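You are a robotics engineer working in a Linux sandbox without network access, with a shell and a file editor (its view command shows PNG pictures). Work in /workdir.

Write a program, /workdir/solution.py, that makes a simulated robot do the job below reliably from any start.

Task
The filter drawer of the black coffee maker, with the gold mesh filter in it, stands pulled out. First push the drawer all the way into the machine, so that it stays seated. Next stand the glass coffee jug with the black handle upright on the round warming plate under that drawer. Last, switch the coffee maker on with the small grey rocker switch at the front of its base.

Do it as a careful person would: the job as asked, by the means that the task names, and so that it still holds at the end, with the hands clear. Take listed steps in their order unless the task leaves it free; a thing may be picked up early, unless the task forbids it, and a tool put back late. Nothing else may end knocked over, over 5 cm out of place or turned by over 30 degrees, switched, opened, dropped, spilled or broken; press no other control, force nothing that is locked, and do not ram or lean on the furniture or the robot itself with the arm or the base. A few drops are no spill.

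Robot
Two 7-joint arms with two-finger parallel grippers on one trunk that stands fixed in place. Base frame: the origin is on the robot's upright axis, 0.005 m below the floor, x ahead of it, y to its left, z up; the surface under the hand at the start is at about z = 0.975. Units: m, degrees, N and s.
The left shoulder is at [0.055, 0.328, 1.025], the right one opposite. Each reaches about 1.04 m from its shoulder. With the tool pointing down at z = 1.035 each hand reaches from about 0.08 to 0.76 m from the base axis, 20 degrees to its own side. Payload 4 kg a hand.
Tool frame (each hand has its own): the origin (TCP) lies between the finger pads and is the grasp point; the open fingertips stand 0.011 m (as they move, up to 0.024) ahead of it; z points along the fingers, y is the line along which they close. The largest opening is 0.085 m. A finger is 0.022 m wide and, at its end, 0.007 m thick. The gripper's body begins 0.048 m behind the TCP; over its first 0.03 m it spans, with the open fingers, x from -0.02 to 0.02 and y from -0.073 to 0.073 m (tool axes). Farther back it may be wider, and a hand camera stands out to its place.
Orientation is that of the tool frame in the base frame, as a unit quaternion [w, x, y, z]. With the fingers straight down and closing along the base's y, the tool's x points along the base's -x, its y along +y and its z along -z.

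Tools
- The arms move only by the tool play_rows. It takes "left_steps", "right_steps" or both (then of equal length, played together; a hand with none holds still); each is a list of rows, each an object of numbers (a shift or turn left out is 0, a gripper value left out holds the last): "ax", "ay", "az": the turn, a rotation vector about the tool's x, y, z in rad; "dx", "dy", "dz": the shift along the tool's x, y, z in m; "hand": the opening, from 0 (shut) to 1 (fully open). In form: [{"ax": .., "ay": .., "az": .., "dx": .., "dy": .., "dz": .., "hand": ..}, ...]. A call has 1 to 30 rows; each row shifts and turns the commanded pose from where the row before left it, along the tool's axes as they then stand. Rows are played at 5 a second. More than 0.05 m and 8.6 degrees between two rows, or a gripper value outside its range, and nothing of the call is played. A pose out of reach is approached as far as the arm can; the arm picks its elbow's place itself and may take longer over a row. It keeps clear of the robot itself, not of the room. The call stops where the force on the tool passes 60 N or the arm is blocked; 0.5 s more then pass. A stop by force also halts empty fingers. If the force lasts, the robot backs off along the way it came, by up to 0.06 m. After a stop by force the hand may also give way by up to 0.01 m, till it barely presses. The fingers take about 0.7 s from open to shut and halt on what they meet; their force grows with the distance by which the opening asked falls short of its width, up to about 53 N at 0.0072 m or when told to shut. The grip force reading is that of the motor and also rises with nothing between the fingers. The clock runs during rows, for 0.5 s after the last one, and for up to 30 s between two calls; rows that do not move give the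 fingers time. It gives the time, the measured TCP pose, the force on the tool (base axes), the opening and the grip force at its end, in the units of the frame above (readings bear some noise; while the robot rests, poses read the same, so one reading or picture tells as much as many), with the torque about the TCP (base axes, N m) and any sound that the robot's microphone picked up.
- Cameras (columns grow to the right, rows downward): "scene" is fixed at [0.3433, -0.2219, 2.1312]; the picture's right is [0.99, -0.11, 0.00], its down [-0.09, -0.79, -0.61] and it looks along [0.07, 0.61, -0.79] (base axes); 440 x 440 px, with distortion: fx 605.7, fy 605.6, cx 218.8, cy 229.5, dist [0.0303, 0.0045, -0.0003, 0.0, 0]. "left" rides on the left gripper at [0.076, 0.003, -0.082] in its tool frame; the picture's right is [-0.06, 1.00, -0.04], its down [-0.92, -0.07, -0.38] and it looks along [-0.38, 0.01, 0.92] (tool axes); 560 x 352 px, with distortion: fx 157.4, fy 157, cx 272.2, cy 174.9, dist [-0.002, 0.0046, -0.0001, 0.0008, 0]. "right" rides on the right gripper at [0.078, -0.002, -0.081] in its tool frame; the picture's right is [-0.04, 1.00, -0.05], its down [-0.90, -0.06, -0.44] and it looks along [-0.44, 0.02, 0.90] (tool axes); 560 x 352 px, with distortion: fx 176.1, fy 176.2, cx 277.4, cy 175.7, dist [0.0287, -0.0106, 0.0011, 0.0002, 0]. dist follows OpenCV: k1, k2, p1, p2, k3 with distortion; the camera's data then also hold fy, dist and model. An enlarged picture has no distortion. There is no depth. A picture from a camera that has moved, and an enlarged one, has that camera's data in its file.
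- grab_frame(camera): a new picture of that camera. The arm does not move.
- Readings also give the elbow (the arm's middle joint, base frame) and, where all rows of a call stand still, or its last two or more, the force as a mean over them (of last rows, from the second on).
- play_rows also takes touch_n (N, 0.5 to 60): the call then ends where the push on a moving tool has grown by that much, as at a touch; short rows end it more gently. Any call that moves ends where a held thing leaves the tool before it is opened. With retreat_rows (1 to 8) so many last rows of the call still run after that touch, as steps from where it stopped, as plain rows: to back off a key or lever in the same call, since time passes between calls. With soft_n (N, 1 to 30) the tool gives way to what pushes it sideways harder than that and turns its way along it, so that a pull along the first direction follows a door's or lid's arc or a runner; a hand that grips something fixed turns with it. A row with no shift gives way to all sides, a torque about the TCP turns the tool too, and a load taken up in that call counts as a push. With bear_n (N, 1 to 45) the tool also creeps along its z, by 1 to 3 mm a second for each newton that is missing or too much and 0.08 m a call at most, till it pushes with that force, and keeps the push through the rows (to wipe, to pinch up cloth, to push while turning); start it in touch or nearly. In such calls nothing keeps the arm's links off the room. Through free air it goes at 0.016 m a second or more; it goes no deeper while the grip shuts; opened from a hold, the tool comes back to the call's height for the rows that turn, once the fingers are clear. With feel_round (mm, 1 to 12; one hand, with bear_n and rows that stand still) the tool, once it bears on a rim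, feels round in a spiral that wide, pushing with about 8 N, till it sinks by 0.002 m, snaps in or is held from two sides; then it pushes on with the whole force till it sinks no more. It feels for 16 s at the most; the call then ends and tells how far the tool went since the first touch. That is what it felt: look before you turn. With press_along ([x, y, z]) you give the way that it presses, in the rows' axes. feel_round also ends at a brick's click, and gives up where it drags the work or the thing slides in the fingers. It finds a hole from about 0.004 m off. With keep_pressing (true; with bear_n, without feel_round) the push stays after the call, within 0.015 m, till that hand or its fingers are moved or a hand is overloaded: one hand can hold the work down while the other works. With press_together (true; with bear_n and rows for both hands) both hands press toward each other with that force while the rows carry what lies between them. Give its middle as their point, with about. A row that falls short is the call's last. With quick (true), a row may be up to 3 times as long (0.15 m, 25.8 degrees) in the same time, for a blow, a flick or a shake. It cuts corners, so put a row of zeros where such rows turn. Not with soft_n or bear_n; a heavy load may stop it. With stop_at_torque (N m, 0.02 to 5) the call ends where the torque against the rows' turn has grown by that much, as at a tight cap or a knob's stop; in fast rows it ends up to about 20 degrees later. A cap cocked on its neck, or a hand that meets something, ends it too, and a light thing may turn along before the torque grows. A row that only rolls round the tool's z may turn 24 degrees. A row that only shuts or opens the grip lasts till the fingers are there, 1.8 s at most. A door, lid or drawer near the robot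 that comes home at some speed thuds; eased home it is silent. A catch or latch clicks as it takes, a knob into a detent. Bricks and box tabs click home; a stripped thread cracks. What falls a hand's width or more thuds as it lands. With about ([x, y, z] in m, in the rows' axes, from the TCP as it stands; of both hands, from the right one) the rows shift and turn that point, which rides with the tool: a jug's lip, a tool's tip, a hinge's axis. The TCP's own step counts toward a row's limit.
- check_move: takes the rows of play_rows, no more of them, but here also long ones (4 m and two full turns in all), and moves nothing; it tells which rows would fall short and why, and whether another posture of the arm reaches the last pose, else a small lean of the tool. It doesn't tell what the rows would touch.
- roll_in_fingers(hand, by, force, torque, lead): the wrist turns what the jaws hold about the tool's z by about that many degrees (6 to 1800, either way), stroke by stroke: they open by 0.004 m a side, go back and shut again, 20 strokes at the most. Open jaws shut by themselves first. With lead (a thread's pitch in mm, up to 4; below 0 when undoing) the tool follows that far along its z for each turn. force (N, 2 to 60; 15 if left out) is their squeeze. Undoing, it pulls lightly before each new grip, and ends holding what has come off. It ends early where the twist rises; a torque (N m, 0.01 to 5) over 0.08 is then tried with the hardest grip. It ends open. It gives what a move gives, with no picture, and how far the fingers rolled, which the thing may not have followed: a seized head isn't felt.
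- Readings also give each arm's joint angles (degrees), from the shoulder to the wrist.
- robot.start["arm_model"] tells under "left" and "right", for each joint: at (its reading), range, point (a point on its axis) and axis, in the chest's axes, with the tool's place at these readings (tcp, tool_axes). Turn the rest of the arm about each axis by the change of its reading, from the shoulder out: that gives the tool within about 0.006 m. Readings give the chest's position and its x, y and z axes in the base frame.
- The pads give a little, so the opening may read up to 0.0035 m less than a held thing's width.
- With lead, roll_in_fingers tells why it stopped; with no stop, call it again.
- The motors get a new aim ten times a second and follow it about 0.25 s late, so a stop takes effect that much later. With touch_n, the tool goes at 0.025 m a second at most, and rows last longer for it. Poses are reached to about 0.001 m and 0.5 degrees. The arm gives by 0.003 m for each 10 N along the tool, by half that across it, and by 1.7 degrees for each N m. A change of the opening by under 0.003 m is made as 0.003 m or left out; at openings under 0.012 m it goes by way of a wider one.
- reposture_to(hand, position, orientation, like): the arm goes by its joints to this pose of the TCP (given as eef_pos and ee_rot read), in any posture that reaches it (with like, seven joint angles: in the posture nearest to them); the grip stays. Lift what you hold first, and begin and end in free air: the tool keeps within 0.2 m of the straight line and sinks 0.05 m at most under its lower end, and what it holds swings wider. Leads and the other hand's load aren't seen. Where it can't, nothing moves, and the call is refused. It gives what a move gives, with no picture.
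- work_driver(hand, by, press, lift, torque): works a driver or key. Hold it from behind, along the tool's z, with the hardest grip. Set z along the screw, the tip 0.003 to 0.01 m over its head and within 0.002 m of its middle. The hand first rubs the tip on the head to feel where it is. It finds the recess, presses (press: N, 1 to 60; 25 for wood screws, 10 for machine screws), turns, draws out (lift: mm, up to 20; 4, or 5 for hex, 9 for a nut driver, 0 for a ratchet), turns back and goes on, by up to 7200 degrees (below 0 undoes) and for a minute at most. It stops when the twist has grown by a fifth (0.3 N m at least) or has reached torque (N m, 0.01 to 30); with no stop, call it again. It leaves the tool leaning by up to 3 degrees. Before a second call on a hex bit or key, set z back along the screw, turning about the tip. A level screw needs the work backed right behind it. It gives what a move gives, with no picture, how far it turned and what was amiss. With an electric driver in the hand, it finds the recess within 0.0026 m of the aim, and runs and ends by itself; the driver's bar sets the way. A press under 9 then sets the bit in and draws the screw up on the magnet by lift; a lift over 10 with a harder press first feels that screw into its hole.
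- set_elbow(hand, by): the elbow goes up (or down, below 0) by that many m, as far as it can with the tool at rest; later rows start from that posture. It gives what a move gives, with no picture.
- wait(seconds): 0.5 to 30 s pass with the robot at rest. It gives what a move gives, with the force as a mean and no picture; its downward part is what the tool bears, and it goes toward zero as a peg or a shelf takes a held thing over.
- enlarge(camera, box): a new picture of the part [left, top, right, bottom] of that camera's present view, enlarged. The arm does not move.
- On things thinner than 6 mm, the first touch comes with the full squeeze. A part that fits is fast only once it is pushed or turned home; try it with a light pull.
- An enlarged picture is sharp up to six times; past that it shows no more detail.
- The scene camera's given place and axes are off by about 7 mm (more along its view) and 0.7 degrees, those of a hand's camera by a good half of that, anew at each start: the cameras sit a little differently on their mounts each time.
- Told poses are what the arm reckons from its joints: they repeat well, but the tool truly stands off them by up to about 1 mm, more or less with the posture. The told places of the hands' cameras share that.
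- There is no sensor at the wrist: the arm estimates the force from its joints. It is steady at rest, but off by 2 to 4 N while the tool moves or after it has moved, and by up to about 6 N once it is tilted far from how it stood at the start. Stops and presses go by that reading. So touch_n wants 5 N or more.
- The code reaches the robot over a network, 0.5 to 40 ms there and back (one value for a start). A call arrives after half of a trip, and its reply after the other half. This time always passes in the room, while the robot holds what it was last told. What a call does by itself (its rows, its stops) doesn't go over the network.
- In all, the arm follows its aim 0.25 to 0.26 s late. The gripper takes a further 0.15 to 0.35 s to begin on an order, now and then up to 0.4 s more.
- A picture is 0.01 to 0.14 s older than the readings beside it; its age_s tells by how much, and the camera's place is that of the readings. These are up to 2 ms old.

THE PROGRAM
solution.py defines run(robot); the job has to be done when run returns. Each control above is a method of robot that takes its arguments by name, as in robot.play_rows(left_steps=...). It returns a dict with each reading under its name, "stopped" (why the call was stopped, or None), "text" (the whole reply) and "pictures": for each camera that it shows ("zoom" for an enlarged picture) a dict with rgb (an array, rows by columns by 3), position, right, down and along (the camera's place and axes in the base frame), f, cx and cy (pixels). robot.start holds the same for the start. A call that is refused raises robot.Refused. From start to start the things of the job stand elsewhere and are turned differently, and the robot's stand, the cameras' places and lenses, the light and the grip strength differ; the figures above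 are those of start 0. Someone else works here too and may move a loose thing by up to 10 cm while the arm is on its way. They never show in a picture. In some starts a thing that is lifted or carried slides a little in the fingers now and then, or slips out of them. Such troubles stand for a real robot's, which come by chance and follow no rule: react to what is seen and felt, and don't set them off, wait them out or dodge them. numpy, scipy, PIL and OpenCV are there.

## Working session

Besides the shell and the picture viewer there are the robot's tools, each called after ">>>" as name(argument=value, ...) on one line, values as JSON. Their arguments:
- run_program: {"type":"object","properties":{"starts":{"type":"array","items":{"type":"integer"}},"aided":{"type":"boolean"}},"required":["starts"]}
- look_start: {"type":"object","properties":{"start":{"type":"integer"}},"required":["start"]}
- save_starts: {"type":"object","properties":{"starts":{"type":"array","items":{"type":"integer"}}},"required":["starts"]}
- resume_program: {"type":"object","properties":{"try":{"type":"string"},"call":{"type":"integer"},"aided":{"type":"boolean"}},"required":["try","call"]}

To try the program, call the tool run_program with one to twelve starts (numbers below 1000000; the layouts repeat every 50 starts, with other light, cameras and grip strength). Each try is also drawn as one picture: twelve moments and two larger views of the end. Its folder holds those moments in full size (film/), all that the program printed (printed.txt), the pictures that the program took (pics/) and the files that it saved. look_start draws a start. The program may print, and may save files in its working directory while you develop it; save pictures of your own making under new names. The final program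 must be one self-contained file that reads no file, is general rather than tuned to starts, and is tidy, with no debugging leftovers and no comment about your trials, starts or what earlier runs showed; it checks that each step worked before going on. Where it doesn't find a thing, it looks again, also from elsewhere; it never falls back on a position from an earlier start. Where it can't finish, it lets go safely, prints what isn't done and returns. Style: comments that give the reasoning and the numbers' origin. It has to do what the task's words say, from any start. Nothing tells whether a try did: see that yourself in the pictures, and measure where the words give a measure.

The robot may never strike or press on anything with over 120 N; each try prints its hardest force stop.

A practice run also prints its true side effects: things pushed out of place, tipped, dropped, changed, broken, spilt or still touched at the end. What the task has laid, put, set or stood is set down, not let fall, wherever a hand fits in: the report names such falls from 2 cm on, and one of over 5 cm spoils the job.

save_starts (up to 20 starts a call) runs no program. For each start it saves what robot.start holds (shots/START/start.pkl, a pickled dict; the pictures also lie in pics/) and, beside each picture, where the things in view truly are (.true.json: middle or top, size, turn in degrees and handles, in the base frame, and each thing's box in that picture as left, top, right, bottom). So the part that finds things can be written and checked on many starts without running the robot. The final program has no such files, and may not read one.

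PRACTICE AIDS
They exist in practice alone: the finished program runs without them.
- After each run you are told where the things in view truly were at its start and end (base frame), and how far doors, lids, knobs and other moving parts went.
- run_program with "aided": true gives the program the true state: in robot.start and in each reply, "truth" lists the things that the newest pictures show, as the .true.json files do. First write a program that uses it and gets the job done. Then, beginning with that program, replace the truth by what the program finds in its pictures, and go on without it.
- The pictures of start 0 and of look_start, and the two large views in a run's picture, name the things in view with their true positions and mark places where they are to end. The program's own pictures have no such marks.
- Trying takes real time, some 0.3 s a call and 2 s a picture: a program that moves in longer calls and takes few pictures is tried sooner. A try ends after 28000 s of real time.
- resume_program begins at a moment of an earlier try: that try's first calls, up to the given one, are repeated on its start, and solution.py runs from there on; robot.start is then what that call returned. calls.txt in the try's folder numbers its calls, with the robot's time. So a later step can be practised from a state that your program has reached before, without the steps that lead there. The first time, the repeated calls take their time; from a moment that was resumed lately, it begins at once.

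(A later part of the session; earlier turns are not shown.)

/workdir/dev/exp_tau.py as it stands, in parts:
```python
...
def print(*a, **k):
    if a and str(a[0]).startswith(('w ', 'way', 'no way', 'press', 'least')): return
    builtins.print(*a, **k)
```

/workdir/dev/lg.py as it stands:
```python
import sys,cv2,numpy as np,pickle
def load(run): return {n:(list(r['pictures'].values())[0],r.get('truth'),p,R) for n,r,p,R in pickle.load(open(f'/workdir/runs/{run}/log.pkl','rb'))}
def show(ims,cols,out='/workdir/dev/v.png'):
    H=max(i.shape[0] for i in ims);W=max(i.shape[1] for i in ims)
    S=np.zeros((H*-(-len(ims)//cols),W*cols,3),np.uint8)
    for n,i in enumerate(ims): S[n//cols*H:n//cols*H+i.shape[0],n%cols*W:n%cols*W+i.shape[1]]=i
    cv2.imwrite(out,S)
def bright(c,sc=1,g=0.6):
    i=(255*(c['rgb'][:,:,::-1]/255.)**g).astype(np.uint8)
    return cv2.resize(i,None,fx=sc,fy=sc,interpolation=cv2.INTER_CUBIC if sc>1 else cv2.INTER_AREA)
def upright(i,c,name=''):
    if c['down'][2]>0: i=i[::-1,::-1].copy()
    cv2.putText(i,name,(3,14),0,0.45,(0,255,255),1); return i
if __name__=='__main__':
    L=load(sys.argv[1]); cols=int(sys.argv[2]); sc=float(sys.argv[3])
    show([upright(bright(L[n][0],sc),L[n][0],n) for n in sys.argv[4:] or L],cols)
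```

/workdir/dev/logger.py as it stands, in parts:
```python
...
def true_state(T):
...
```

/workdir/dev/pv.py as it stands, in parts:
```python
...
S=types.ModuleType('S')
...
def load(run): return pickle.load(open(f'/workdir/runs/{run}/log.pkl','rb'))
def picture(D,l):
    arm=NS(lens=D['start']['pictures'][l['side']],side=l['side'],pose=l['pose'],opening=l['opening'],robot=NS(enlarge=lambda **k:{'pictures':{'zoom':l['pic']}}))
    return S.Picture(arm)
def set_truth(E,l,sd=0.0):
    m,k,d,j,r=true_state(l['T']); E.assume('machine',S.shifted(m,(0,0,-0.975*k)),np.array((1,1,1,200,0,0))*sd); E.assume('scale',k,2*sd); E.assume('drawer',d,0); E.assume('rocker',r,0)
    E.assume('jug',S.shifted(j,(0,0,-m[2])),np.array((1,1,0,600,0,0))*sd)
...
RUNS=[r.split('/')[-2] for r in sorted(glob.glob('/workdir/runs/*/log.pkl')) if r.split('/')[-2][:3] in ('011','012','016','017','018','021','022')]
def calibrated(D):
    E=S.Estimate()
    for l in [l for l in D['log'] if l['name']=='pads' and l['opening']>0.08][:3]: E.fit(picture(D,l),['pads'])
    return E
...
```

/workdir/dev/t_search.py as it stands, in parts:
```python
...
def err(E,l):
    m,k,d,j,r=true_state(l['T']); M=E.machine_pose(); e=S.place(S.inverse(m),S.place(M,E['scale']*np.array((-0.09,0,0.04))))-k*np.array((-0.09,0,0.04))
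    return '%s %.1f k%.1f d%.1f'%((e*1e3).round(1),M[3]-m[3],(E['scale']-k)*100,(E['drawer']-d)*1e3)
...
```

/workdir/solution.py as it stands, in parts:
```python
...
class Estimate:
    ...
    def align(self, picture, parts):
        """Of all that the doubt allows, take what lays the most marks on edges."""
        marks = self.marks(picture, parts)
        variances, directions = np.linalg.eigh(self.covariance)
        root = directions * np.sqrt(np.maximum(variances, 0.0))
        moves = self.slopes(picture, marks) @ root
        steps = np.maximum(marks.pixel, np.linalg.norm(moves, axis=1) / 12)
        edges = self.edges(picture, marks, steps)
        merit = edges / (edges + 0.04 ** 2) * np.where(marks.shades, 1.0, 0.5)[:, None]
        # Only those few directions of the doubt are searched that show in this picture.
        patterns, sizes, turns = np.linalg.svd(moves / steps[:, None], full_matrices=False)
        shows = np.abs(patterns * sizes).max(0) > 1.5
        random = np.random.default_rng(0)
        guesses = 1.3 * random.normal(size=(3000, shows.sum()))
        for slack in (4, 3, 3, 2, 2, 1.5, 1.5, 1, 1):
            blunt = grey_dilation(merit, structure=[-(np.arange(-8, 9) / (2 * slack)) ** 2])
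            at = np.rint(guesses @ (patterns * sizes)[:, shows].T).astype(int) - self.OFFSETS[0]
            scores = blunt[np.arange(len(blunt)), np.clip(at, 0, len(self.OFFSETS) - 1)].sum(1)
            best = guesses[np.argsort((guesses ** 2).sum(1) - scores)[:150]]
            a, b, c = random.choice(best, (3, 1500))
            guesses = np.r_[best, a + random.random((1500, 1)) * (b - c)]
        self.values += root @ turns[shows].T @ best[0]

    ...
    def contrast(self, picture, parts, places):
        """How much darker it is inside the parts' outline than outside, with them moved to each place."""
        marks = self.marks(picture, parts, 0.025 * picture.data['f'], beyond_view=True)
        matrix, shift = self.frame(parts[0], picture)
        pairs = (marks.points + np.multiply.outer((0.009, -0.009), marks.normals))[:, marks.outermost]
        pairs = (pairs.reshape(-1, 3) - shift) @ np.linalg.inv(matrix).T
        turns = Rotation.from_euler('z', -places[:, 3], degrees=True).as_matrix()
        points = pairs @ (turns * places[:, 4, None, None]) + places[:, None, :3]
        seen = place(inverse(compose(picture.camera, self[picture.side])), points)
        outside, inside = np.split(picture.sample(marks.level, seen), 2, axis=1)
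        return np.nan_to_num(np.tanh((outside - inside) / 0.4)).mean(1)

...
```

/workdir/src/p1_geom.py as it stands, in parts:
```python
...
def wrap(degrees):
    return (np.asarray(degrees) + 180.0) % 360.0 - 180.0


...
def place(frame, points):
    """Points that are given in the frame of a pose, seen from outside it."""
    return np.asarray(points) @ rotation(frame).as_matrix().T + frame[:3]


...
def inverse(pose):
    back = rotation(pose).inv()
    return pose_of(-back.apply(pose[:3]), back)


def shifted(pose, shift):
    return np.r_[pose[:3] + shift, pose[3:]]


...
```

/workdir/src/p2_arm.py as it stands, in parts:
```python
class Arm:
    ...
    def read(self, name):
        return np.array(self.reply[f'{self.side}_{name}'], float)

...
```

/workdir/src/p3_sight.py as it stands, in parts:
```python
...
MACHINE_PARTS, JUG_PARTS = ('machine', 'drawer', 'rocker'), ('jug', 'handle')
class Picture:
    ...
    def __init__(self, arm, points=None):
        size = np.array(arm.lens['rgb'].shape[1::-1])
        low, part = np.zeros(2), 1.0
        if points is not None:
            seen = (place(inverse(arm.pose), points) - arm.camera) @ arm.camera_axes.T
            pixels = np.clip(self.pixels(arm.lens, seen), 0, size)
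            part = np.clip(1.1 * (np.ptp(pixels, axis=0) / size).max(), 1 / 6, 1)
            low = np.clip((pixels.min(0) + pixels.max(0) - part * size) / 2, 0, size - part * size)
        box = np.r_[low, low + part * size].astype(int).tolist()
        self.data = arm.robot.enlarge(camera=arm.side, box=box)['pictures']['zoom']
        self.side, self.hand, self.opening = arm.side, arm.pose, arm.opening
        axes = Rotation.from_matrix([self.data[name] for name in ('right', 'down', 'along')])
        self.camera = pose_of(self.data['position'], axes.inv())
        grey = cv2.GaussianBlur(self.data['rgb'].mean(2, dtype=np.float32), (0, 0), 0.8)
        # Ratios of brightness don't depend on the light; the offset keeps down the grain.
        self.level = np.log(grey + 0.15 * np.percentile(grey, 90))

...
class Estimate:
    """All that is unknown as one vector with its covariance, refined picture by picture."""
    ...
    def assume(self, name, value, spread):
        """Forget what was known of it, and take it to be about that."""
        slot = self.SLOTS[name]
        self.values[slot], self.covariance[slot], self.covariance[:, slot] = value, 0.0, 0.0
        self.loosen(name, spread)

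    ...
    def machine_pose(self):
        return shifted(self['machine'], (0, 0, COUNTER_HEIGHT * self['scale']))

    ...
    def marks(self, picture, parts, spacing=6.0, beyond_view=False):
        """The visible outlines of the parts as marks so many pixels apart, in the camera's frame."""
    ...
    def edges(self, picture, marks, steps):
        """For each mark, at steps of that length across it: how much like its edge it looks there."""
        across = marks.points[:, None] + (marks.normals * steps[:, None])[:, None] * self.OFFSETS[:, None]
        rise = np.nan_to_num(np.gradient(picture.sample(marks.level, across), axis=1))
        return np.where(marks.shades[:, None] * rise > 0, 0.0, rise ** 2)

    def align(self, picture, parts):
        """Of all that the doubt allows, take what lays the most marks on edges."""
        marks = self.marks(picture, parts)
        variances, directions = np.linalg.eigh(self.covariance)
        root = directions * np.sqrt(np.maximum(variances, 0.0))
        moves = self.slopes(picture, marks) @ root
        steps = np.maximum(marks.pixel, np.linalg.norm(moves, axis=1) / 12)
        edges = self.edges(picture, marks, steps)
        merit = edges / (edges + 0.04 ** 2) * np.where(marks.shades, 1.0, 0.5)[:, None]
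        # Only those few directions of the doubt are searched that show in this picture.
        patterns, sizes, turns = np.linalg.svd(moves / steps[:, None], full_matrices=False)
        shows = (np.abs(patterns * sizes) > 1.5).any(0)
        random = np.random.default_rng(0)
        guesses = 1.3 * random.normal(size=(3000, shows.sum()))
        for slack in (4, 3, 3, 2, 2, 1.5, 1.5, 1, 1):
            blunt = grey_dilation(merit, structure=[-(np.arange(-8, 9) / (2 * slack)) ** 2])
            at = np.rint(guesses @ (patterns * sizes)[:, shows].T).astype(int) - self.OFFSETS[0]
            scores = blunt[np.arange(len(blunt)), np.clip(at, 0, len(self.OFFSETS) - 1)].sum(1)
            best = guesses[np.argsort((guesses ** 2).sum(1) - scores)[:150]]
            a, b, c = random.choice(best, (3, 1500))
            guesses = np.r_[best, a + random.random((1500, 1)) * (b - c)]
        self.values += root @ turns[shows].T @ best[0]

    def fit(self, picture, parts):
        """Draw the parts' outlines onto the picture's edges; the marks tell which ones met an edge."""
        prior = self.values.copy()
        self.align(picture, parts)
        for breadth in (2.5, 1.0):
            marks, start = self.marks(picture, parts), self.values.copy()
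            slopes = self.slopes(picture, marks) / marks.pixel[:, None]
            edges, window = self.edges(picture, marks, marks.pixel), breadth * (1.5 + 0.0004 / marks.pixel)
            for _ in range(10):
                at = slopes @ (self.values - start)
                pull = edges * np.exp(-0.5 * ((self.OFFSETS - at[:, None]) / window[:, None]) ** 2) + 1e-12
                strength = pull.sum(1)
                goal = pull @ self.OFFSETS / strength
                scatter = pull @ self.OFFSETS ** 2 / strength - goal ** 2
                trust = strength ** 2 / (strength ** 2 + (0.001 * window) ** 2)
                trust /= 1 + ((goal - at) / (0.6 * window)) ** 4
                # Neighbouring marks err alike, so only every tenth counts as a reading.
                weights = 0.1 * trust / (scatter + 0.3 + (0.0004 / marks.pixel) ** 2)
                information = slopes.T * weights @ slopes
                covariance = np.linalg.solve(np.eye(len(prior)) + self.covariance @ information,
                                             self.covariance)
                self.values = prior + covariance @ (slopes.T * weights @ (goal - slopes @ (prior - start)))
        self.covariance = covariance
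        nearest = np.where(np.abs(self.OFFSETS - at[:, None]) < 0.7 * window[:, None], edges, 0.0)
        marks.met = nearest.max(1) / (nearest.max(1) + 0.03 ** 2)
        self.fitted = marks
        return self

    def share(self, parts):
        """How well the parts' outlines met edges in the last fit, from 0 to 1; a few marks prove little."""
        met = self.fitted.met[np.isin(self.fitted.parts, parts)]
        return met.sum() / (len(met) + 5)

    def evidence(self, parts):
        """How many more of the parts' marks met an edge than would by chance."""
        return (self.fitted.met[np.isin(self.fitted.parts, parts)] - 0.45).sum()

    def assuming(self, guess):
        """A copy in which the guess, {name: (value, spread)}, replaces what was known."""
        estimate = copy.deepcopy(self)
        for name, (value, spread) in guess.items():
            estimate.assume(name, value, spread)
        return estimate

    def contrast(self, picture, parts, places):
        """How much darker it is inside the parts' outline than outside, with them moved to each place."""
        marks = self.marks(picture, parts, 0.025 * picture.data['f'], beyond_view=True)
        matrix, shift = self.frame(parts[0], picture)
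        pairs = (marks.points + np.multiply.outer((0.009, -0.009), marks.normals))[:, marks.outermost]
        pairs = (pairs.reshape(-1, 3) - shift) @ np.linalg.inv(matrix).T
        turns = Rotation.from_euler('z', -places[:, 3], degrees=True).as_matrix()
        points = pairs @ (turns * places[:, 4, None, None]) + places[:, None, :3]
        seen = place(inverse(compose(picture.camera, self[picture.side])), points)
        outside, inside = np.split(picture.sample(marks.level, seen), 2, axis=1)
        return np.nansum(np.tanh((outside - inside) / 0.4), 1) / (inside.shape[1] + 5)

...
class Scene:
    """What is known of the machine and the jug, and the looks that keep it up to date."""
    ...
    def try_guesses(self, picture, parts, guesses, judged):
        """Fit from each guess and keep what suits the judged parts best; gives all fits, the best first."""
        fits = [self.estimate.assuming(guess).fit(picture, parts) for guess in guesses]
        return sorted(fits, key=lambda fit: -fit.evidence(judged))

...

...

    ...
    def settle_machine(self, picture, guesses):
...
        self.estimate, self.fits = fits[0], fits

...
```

View /workdir/dev/v.png

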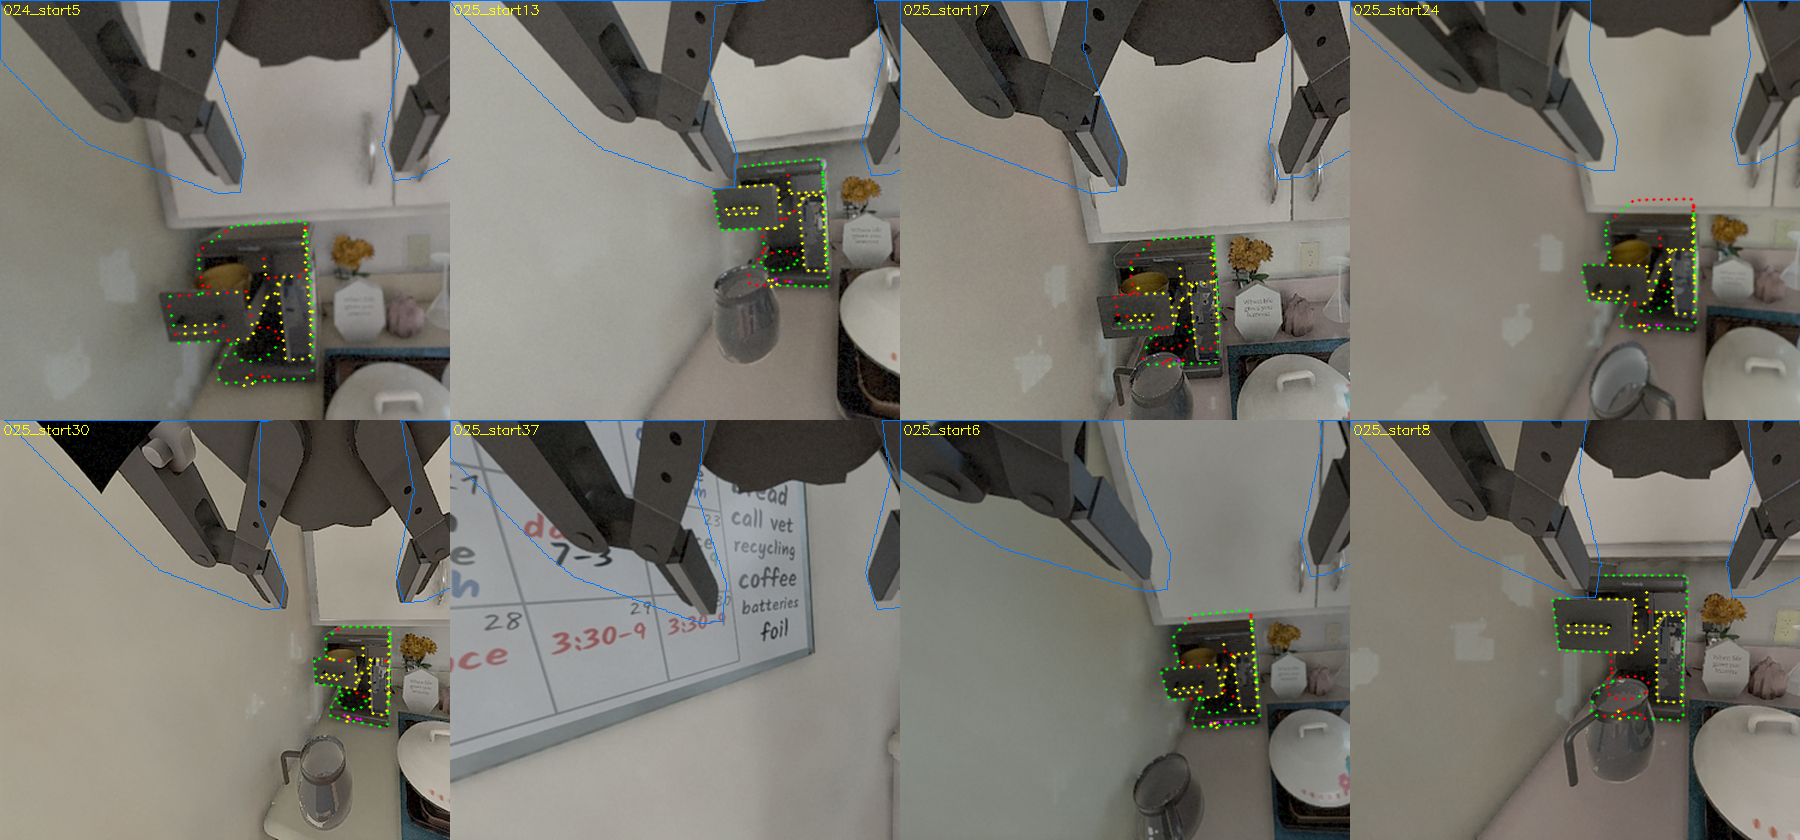

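```bash
cd /workdir; python3 - <<'E'
s=open('src/p3_sight.py').read()
s=s.replace("np.nan_to_num(np.tanh((outside - inside) / 0.4)).mean(1)","np.nansum(np.tanh((outside - inside) / 0.4), 1) / (inside.shape[1] + 5)")
s=s.replace("np.abs(patterns * sizes).max(0) > 1.5","(np.abs(patterns * sizes) > 1.5).any(0)")
s=s.replace("""    def machine_guess(self, x, y, z, yaw, scale):
        return {'machine': ((x, y, 0, yaw, 0, 0), (0.025, 0.02, 0.007, 5, 0, 0)),
                'scale': (scale, 0.02), 'drawer': (0.122, 0.008)}""","""    def machine_guess(self, x, y, z, yaw, scale, doubt=0.02):
        return {'machine': ((x, y, 0, yaw, 0, 0), (doubt, doubt, 0.007, 250 * doubt, 0, 0)),
                'scale': (scale, doubt), 'drawer': (0.122, 0.008)}""")
s=s.replace("""        for count in (20, 5, 3):
            fits = self.try_guesses(picture, MACHINE_PARTS, guesses[:count], MACHINE_PARTS)
            guesses = [self.machine_guess(*fit['machine'][:4], fit['scale']) for fit in fits]""","""        fits = self.try_guesses(picture, MACHINE_PARTS, guesses, MACHINE_PARTS)
        for doubt in (0.02, 0.012, 0.007):
            guesses = [self.machine_guess(*fit['machine'][:4], fit['scale'], doubt) for fit in fits[:4]]
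            fits = self.try_guesses(picture, MACHINE_PARTS, guesses, MACHINE_PARTS)""")
open('src/p3_sight.py','w').write(s)
E
cd dev; OMP_NUM_THREADS=1 timeout 560 python3 t_search.py 2>&1 | tail -20
```

```text
024_start5 0.85 [ 2.4  0.8 -1.2] 0.3 k-0.3 d-1.1 [115, 115, 115, 114] true 115 0.85 0.86 [ 3.1  0.9 -1.2] 0.3 k-0.3 d-0.3 7s
025_start13 0.76 [-2.2  1.2  1.4] 2.2 k-0.4 d0.4 [110, 109, 106, 106] true 132 0.64 0.80 [-1.7  1.1  2.8] 2.2 k-0.3 d1.9 7s
025_start17 0.84 [-1.2  0.4  4.9] 0.7 k-0.8 d0.6 [113, 112, 112, 111] true 108 0.82 0.91 [-2.3  0.3  4.8] 0.4 k-0.7 d0.0 7s
025_start24 0.84 [-1.8  1.9 -1.9] 0.8 k-0.1 d-2.6 [108, 108, 108, 108] true 106 0.89 0.86 [-0.   1.9 -1.6] 0.7 k-0.1 d-1.3 7s
025_start30 0.87 [1.3 1.6 0.3] 0.7 k-0.4 d-0.5 [123, 123, 121, 113] true 124 0.89 0.90 [1.7 0.9 0.5] 0.5 k-0.4 d-0.1 7s
025_start37 0.75 [-5.2  0.4 -0.3] 0.1 k-0.5 d-6.9 [61, 58, 25, 24] true 64 0.68 0.89 [-3.3  1.1  1.3] 0.2 k-0.5 d-3.7 6s
025_start6 0.87 [-0.6  3.  -1.3] 0.4 k-0.3 d-2.4 [132, 132, 132, 131] true 133 0.92 0.89 [ 0.   2.1 -1. ] 0.3 k-0.3 d-1.3 7s
025_start8 0.75 [-3.6  2.5 -0.4] 2.8 k0.5 d-2.9 [102, 102, 44, 33] true 116 0.56 0.85 [-4.4  1.7 -0.1] 3.1 k0.5 d-2.2 7s
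```

```bash
cd /workdir/dev; python3 -c "
import cv2,numpy as np
i=cv2.imread('v.png'); H=i.shape[0]//2; cv2.imwrite('v.png',cv2.resize(np.c_['1',i[:H,500:1000],i[H:,1500:2000]],None,fx=1.3,fy=1.3))"
```

```text
(no output)
```

View /workdir/dev/v.png

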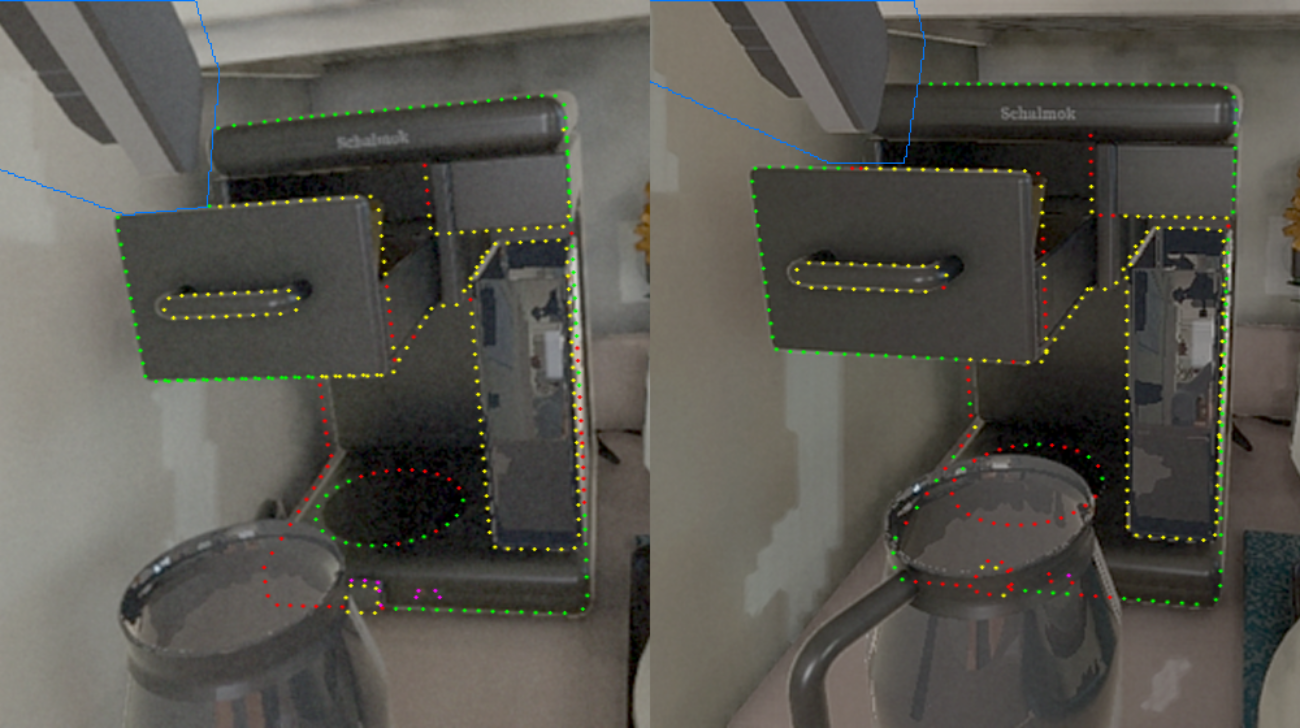

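```bash
cd /workdir; python3 - <<'E'
s=open('src/p3_sight.py').read()
s=s.replace("""            guesses = [self.machine_guess(*fit['machine'][:4], fit['scale'], doubt) for fit in fits[:4]]""","""            guesses = [self.machine_guess(*fit['machine'][:4] + (0, 0, 0, turn), fit['scale'], doubt)
                       for fit in fits[:3] for turn in (-250 * doubt, 0, 250 * doubt)]""")
open('src/p3_sight.py','w').write(s)
E
cd dev; OMP_NUM_THREADS=1 timeout 560 python3 t_search.py 2>&1 | tail -20
python3 - <<'E'
from pv import *
for r in ('022_start1','022_start24','012_start5'):
    D=load(r); print(r,' '.join(f"{i}:{l['name']}" for i,l in enumerate(D['log'])))
E
```

```text
024_start5 0.85 [ 2.1  0.8 -1. ] 0.4 k-0.2 d-0.9 [117, 117, 117, 116, 115, 115, 114, 111, 111] true 115 0.85 0.86 [ 3.   1.  -1.1] 0.3 k-0.3 d-0.3 8s
025_start13 0.77 [-2.6  1.1  1.6] 2.4 k-0.3 d0.8 [112, 112, 112, 109, 107, 106, 105, 102, 102] true 134 0.62 0.82 [-1.9  1.   2.9] 2.5 k-0.3 d2.5 8s
025_start17 0.84 [-1.   0.2  4.8] 0.5 k-0.8 d0.6 [113, 112, 112, 112, 112, 111, 107, 102, 100] true 109 0.82 0.91 [-2.2  0.   4.7] 0.3 k-0.8 d0.0 7s
025_start24 0.85 [-1.4  1.8 -2.3] 0.5 k-0.1 d-2.6 [110, 110, 110, 108, 108, 108, 107, 106, 106] true 106 0.89 0.86 [ 0.   1.5 -1.8] 0.6 k-0.1 d-1.3 7s
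025_start30 0.87 [1.5 1.4 0.1] 0.6 k-0.4 d-0.7 [123, 123, 123, 123, 122, 120, 120, 119, 114] true 124 0.90 0.91 [1.7 0.6 0.4] 0.4 k-0.4 d-0.2 7s
025_start37 0.76 [-2.1  0.5 -0.5] -0.1 k-0.4 d-6.9 [62, 62, 61, 60, 60, 59, 59, 58, 55] true 60 0.68 0.89 [-0.7  1.   1.8] 0.1 k-0.3 d-3.3 7s
025_start6 0.87 [-0.9  3.2 -0.8] 0.6 k-0.3 d-2.3 [133, 133, 132, 132, 131, 131, 129, 128, 128] true 133 0.92 0.89 [-0.   2.5 -0.8] 0.4 k-0.3 d-1.2 7s
025_start8 0.78 [ 1.   3.3 -1.6] 0.5 k0.4 d-2.0 [112, 111, 111, 111, 107, 105, 104, 101, 96] true 118 0.63 0.92 [-0.5  3.  -1.9] 0.5 k0.4 d-2.9 7s
022_start1 0:survey 1:base 2:drawer 3:pads 4:base 5:drawer 6:pads 7:base 8:drawer 9:pads 10:jug_any 11:jug_search 12:jug_zoom 13:jug_near 14:jug_held 15:pads 16:jug_held 17:pads 18:jug_any 19:jug_zoom 20:jug_near 21:jug_held 22:pads 23:jug_held 24:pads 25:jug_any 26:jug_zoom 27:sw_full 28:sw_base 29:switch 30:sw_full 31:sw_base 32:switch 33:sw_full 34:sw_base 35:switch
022_start24 0:survey 1:base 2:drawer 3:pads 4:base 5:drawer 6:pads 7:base 8:drawer 9:pads 10:jug_any 11:jug_search 12:jug_zoom 13:jug_near 14:jug_held 15:pads 16:jug_held 17:pads 18:jug_any 19:jug_zoom 20:jug_near 21:jug_held 22:pads 23:jug_held 24:pads 25:jug_any 26:jug_zoom 27:sw_full 28:sw_base 29:switch 30:sw_full 31:sw_base 32:switch 33:sw_full 34:sw_base 35:switch
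012_start5 0:survey 1:base 2:drawer 3:pads 4:base 5:drawer 6:pads 7:base 8:drawer 9:pads 10:jug_any 11:jug_search 12:jug_zoom 13:jug_near 14:jug_any 15:jug_zoom 16:jug_near 17:jug_held 18:pads 19:jug_held 20:pads 21:jug_any 22:jug_zoom 23:jug_near 24:jug_held 25:pads 26:jug_held 27:pads 28:jug_any 29:jug_zoom 30:sw_full 31:sw_base 32:switch 33:sw_full 34:sw_base 35:switch 36:sw_full 37:sw_base 38:switch 39:sw_full 40:sw_base 41:switch 42:sw_full 43:sw_base 44:switch 45:sw_full 46:sw_base 47:switch 48:sw_full 49:sw_base 50:switch
```

```bash
cd /workdir/dev; cat > /tmp/a.py <<'E'
import sys; sys.path.insert(0,'/workdir/dev')
from t_search import *
MP=S.MACHINE_PARTS
for r in ('025_start13','025_start8'):
  L=(D:=load(r))['log']; sc=S.Scene(); sc.estimate.fit(picture(D,L[0]),['pads']); P=picture(D,L[2]); m,k,d,j,_=true_state(L[2]['T'])
  for doubt in (0.02,0.007):
    for dy in (-3,0,2):
        E=sc.estimate.assuming(sc.machine_guess(*m[:3],m[3]+dy,k,doubt)); A=S.copy.deepcopy(E); A.align(P,MP); E.fit(P,MP)
        print(doubt,dy,err(A,L[2]),'|',err(E,L[2]),round(E.evidence(MP)),len(E.fitted.met))
E
OMP_NUM_THREADS=1 timeout 560 python3 /tmp/a.py
```

```text
0.02 -3 [-4.4 -1.2 -0.1] 0.6 k-0.4 d-0.9 | [-2.   1.2  1.2] 2.1 k-0.3 d0.2 105 343
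0.02 0 [-6.4  0.2 -0.5] 2.8 k-0.5 d-3.6 | [-2.3  1.1  1.3] 2.1 k-0.3 d0.3 107 344
0.02 2 [-6.2 -0.4 -0.9] 3.2 k-0.5 d0.9 | [-2.1  1.2  1.3] 2.1 k-0.3 d0.5 115 344
0.007 -3 [-1.6 -0.  -1.2] 0.1 k-0.3 d-0.3 | [ 1.  1. -1.] -0.2 k-0.4 d-0.4 128 344
0.007 0 [-1.3  0.8 -1.3] 0.3 k-0.3 d-0.4 | [-0.9  1.2  0.6] 1.7 k-0.3 d-0.2 103 344
0.007 2 [-3.7 -0.2 -1.1] 2.9 k-0.3 d1.2 | [-1.2  0.9  1. ] 2.1 k-0.2 d0.7 109 344
0.02 -3 [ 3.9  3.1 -2.5] 1.6 k0.3 d-0.5 | [ 0.8  3.2 -1.6] 0.6 k0.4 d-1.8 94 324
0.02 0 [ 0.9  3.7 -1.8] 1.6 k0.3 d-0.7 | [-0.8  2.8 -1. ] 1.3 k0.4 d-2.1 94 324
0.02 2 [-0.7  3.1 -1.3] 2.5 k0.4 d-0.4 | [-3.1  2.4 -0.4] 2.7 k0.5 d-2.5 101 325
0.007 -3 [ 1.   2.  -1.6] 0.2 k0.2 d-1.2 | [ 0.4  2.6 -1.2] 0.3 k0.2 d-2.2 105 332
0.007 0 [-0.6  2.5 -0.6] 1.0 k0.3 d-1.4 | [ 0.2  2.8 -1.1] 0.5 k0.2 d-1.8 112 332
0.007 2 [-1.3  2.2 -0.9] 2.4 k0.2 d-1.2 | [-2.5  1.7 -0.1] 2.5 k0.3 d-1.7 102 324
```

```bash
cd /workdir/dev; cat > t_fit.py <<'E'
"""Single-picture fits from a disturbed truth: error statistics by kind of picture."""
from pv import *
MP=S.MACHINE_PARTS
def local_err(E,l):
    m,k,d,j,r=true_state(l['T']); M=E.machine_pose(); e=S.place(S.inverse(m),S.place(M,E['scale']*np.array((-0.09,0,0.04))))-k*np.array((-0.09,0,0.04))
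    J=S.shifted(E['jug'],(0,0,M[2]))
    return np.r_[e*1e3,M[3]-m[3],(E['drawer']-d)*1e3,E['rocker']-r,np.linalg.norm(J[:2]-j[:2])*1e3,S.wrap(J[3]-j[3])]
def one(r):
    L=(D:=load(r))['log']; rng=np.random.default_rng(1); out=[]
    if r>'023': E0=S.Estimate(); E0.fit(picture(D,L[0]),['pads']); items=[('whole',L[2])]*6
    else:
        E0=calibrated(D); items=[(l['name'],l) for l in L if l['name'] in('base','drawer','sw_base','jug_zoom','jug_near')]
    for name,l in items:
        E=S.copy.deepcopy(E0); set_truth(E,l); parts=MP
        if 'jug' in name:
            if 'coffee carafe' not in l['seen']: continue
            sd=np.array((0.004,0.004,0.001,5,0,0)); E.assume('jug',E['jug']+sd*rng.normal(size=6),sd); parts=S.JUG_PARTS
        else:
            sd=np.array((0.005,0.005,0.001,1.5,0,0)); E.assume('machine',E['machine']+sd*rng.normal(size=6),sd); E.assume('drawer',E['drawer']+0.004*rng.normal(),0.004)
        P=picture(D,l); E.fit(P,MP+S.JUG_PARTS if 'jug' in name else MP); out.append((name,r,np.r_[local_err(E,l),E.share(parts)]))
    return out
if __name__=='__main__':
    from multiprocessing import Pool
    with Pool(2) as p: R=sum(p.map(one,list({r.split('_')[1]:r for r in RUNS}.values())+sorted(p.split('/')[-2] for p in glob.glob('/workdir/runs/02[45]*/log.pkl')),1),[])
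    np.set_printoptions(precision=1)
    for name in sorted({n for n,_,_ in R}):
        A=np.array([e for n,_,e in R if n==name]); c=[6,7] if 'jug' in name else [0,1,3]+[4]*(name in('drawer','whole'))
        print(f'{name:9s}',len(A),*(np.percentile(np.abs(A[:,c]),q,axis=0) for q in (50,90,100)),'share %.2f %.2f %.2f'%tuple(np.percentile(A[:,-1],(0,10,50))))
E
time OMP_NUM_THREADS=1 timeout 560 python3 t_fit.py; cd ..; cp src/p3_sight.py /tmp/p3_old.py; python3 - <<'E'
s=open('src/p3_sight.py').read()
s=s.replace("""        return np.where(marks.shades[:, None] * rise > 0, 0.0, rise ** 2)
""","""        energy = np.where(marks.shades[:, None] * rise > 0, 0.0, rise ** 2)
        # Grain gives steps of up to 0.03. All clear edges count alike, or glints would win.
        return energy / (grey_dilation(energy, (1, 7)) + 0.03 ** 2)
""")
s=s.replace("""        edges = self.edges(picture, marks, steps)
        merit = edges / (edges + 0.04 ** 2) * np.where(marks.shades, 1.0, 0.5)[:, None]""","""        merit = self.edges(picture, marks, steps) * np.where(marks.shades, 1.0, 0.5)[:, None]""")
s=s.replace("(0.001 * window) ** 2)","1.0)")
s=s.replace("marks.met = nearest.max(1) / (nearest.max(1) + 0.03 ** 2)","marks.met = nearest.max(1)")
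open('src/p3_sight.py','w').write(s)
E
cd dev;  OMP_NUM_THREADS=1 timeout 560 python3 t_fit.py
```

```text
base      54 [0.8 1.3 0.2] [2.4 2.9 0.5] [5.4 4.1 1.6] share 0.49 0.61 0.80
drawer    54 [0.8 1.1 0.2 1. ] [2.3 2.1 0.5 1.7] [4.5 3.  0.8 5.8] share 0.65 0.83 0.88
jug_near  47 [1.3 0.3] [3.9 0.9] [5.6 5.5] share 0.78 0.81 0.86
jug_zoom  64 [0.8 0.3] [2.1 0.7] [5.1 1.3] share 0.73 0.81 0.87
sw_base   59 [0.8 0.5 0.3] [1.7 1.5 0.8] [7.3 1.9 1.5] share 0.67 0.73 0.79
whole     48 [1.3 1.5 0.5 0.9] [2.9 2.5 0.8 2.1] [4.7 5.3 2.8 3.2] share 0.64 0.76 0.83
base      54 [1.  1.4 0.3] [2.9 3.2 1.1] [5.2 4.5 2.2] share 0.32 0.52 0.68
drawer    54 [0.8 1.3 0.3 0.9] [3.1 2.6 0.9 2.2] [6.6 4.3 1.7 5.3] share 0.53 0.70 0.77
jug_near  47 [1.5 0.4] [4.3 2.2] [5.5 5.6] share 0.52 0.72 0.78
jug_zoom  64 [1.2 0.3] [3.7 0.7] [5.3 2.6] share 0.49 0.69 0.79
sw_base   59 [1.4 0.8 0.6] [5.4 3.6 1.8] [10.9 13.4  3.7] share 0.46 0.48 0.66
whole     48 [1.3 1.7 0.5 1.2] [3.6 5.9 2.3 2.2] [ 5.7 11.8  3.4  3.6] share 0.37 0.50 0.65
real	0m15.003s
user	0m28.409s
sys	0m0.910s
```

```bash
cd /workdir; try(){ cp /tmp/p3_old.py src/p3_sight.py; echo "== $1"; sed -i "$1" src/p3_sight.py; (cd dev; OMP_NUM_THREADS=1 timeout 100 python3 t_fit.py | grep -v jug_zoom); }
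try 's/for breadth in (2.5, 1.0)/for breadth in (1.5, 1.0)/'
try 's/for breadth in (2.5, 1.0)/for breadth in (1.5, 1.0)/; s/0.0, rise \*\* 2)/0.0, rise ** 2 \/ np.sqrt(1 + (rise \/ 0.06) ** 2))/'
try 's/0.0, rise \*\* 2)/0.0, rise ** 2 \/ np.sqrt(1 + (rise \/ 0.06) ** 2))/; s/(0, 0), 0.8)/(0, 0), 1.1)/'
try 's/for breadth in (2.5, 1.0)/for breadth in (2.0, 1.0)/; s/weights = 0.1 \* trust/weights = np.where(marks.shades, 0.1, 0.04) * trust/'
cp /tmp/p3_old.py src/p3_sight.py
```

```text
== s/for breadth in (2.5, 1.0)/for breadth in (1.5, 1.0)/
base      54 [0.8 1.2 0.2] [2.6 2.8 0.5] [5.3 4.1 1.3] share 0.49 0.62 0.80
drawer    54 [0.8 1.1 0.2 0.9] [2.4 2.1 0.5 1.8] [4.6 3.3 0.8 2.5] share 0.63 0.83 0.88
jug_near  47 [1.3 0.3] [3.9 1. ] [5.6 5.6] share 0.78 0.81 0.86
sw_base   59 [0.8 0.5 0.3] [1.7 1.5 0.8] [8.1 1.9 1.5] share 0.66 0.73 0.79
whole     48 [1.4 1.5 0.5 1.1] [2.9 2.5 0.8 2. ] [4.8 5.3 2.8 3.2] share 0.66 0.75 0.84
== s/for breadth in (2.5, 1.0)/for breadth in (1.5, 1.0)/; s/0.0, rise \*\* 2)/0.0, rise ** 2 \/ np.sqrt(1 + (rise \/ 0.06) ** 2))/
base      54 [0.8 1.2 0.2] [2.7 2.8 0.5] [5.3 4.1 1.2] share 0.47 0.58 0.76
drawer    54 [0.8 1.2 0.2 0.9] [2.4 2.1 0.5 1.8] [4.4 3.3 0.8 2.7] share 0.63 0.79 0.83
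jug_near  47 [1.4 0.3] [3.9 1. ] [5.7 6. ] share 0.72 0.76 0.82
sw_base   59 [0.7 0.5 0.3] [1.7 1.4 0.8] [8.8 2.  1.5] share 0.63 0.67 0.75
whole     48 [1.3 1.4 0.4 1.1] [2.8 2.5 0.8 2. ] [4.9 5.1 2.6 3.1] share 0.64 0.71 0.79
== s/0.0, rise \*\* 2)/0.0, rise ** 2 \/ np.sqrt(1 + (rise \/ 0.06) ** 2))/; s/(0, 0), 0.8)/(0, 0), 1.1)/
base      54 [0.9 1.4 0.2] [2.8 3.  0.6] [5.7 3.9 1.3] share 0.45 0.56 0.74
drawer    54 [0.7 1.1 0.2 0.9] [2.6 2.1 0.5 1.8] [4.5 3.3 0.8 4.3] share 0.56 0.76 0.80
jug_near  47 [1.4 0.4] [4.1 0.9] [5.6 5.7] share 0.69 0.74 0.80
sw_base   59 [0.7 0.6 0.3] [1.9 1.7 0.8] [8.7 2.9 1.6] share 0.61 0.66 0.72
whole     48 [1.1 1.4 0.5 1.1] [2.7 2.7 0.7 2. ] [5.2 5.1 2.6 3.1] share 0.67 0.70 0.73
== s/for breadth in (2.5, 1.0)/for breadth in (2.0, 1.0)/; s/weights = 0.1 \* trust/weights = np.where(marks.shades, 0.1, 0.04) * trust/
base      54 [0.8 1.4 0.2] [2.2 3.  0.5] [5.6 3.6 1.8] share 0.48 0.61 0.80
drawer    54 [0.8 1.2 0.3 1.2] [2.7 2.3 0.6 2.7] [4.5 3.4 0.9 7.2] share 0.64 0.83 0.87
jug_near  47 [1.3 0.3] [4.1 0.9] [5.5 5.8] share 0.78 0.81 0.86
sw_base   59 [0.8 0.6 0.3] [1.8 1.6 0.9] [9.1 3.2 1.8] share 0.61 0.73 0.79
whole     48 [1.7 1.8 0.4 1.1] [3.  2.7 0.7 2.2] [4.1 5.5 2.8 2.9] share 0.70 0.78 0.82
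```

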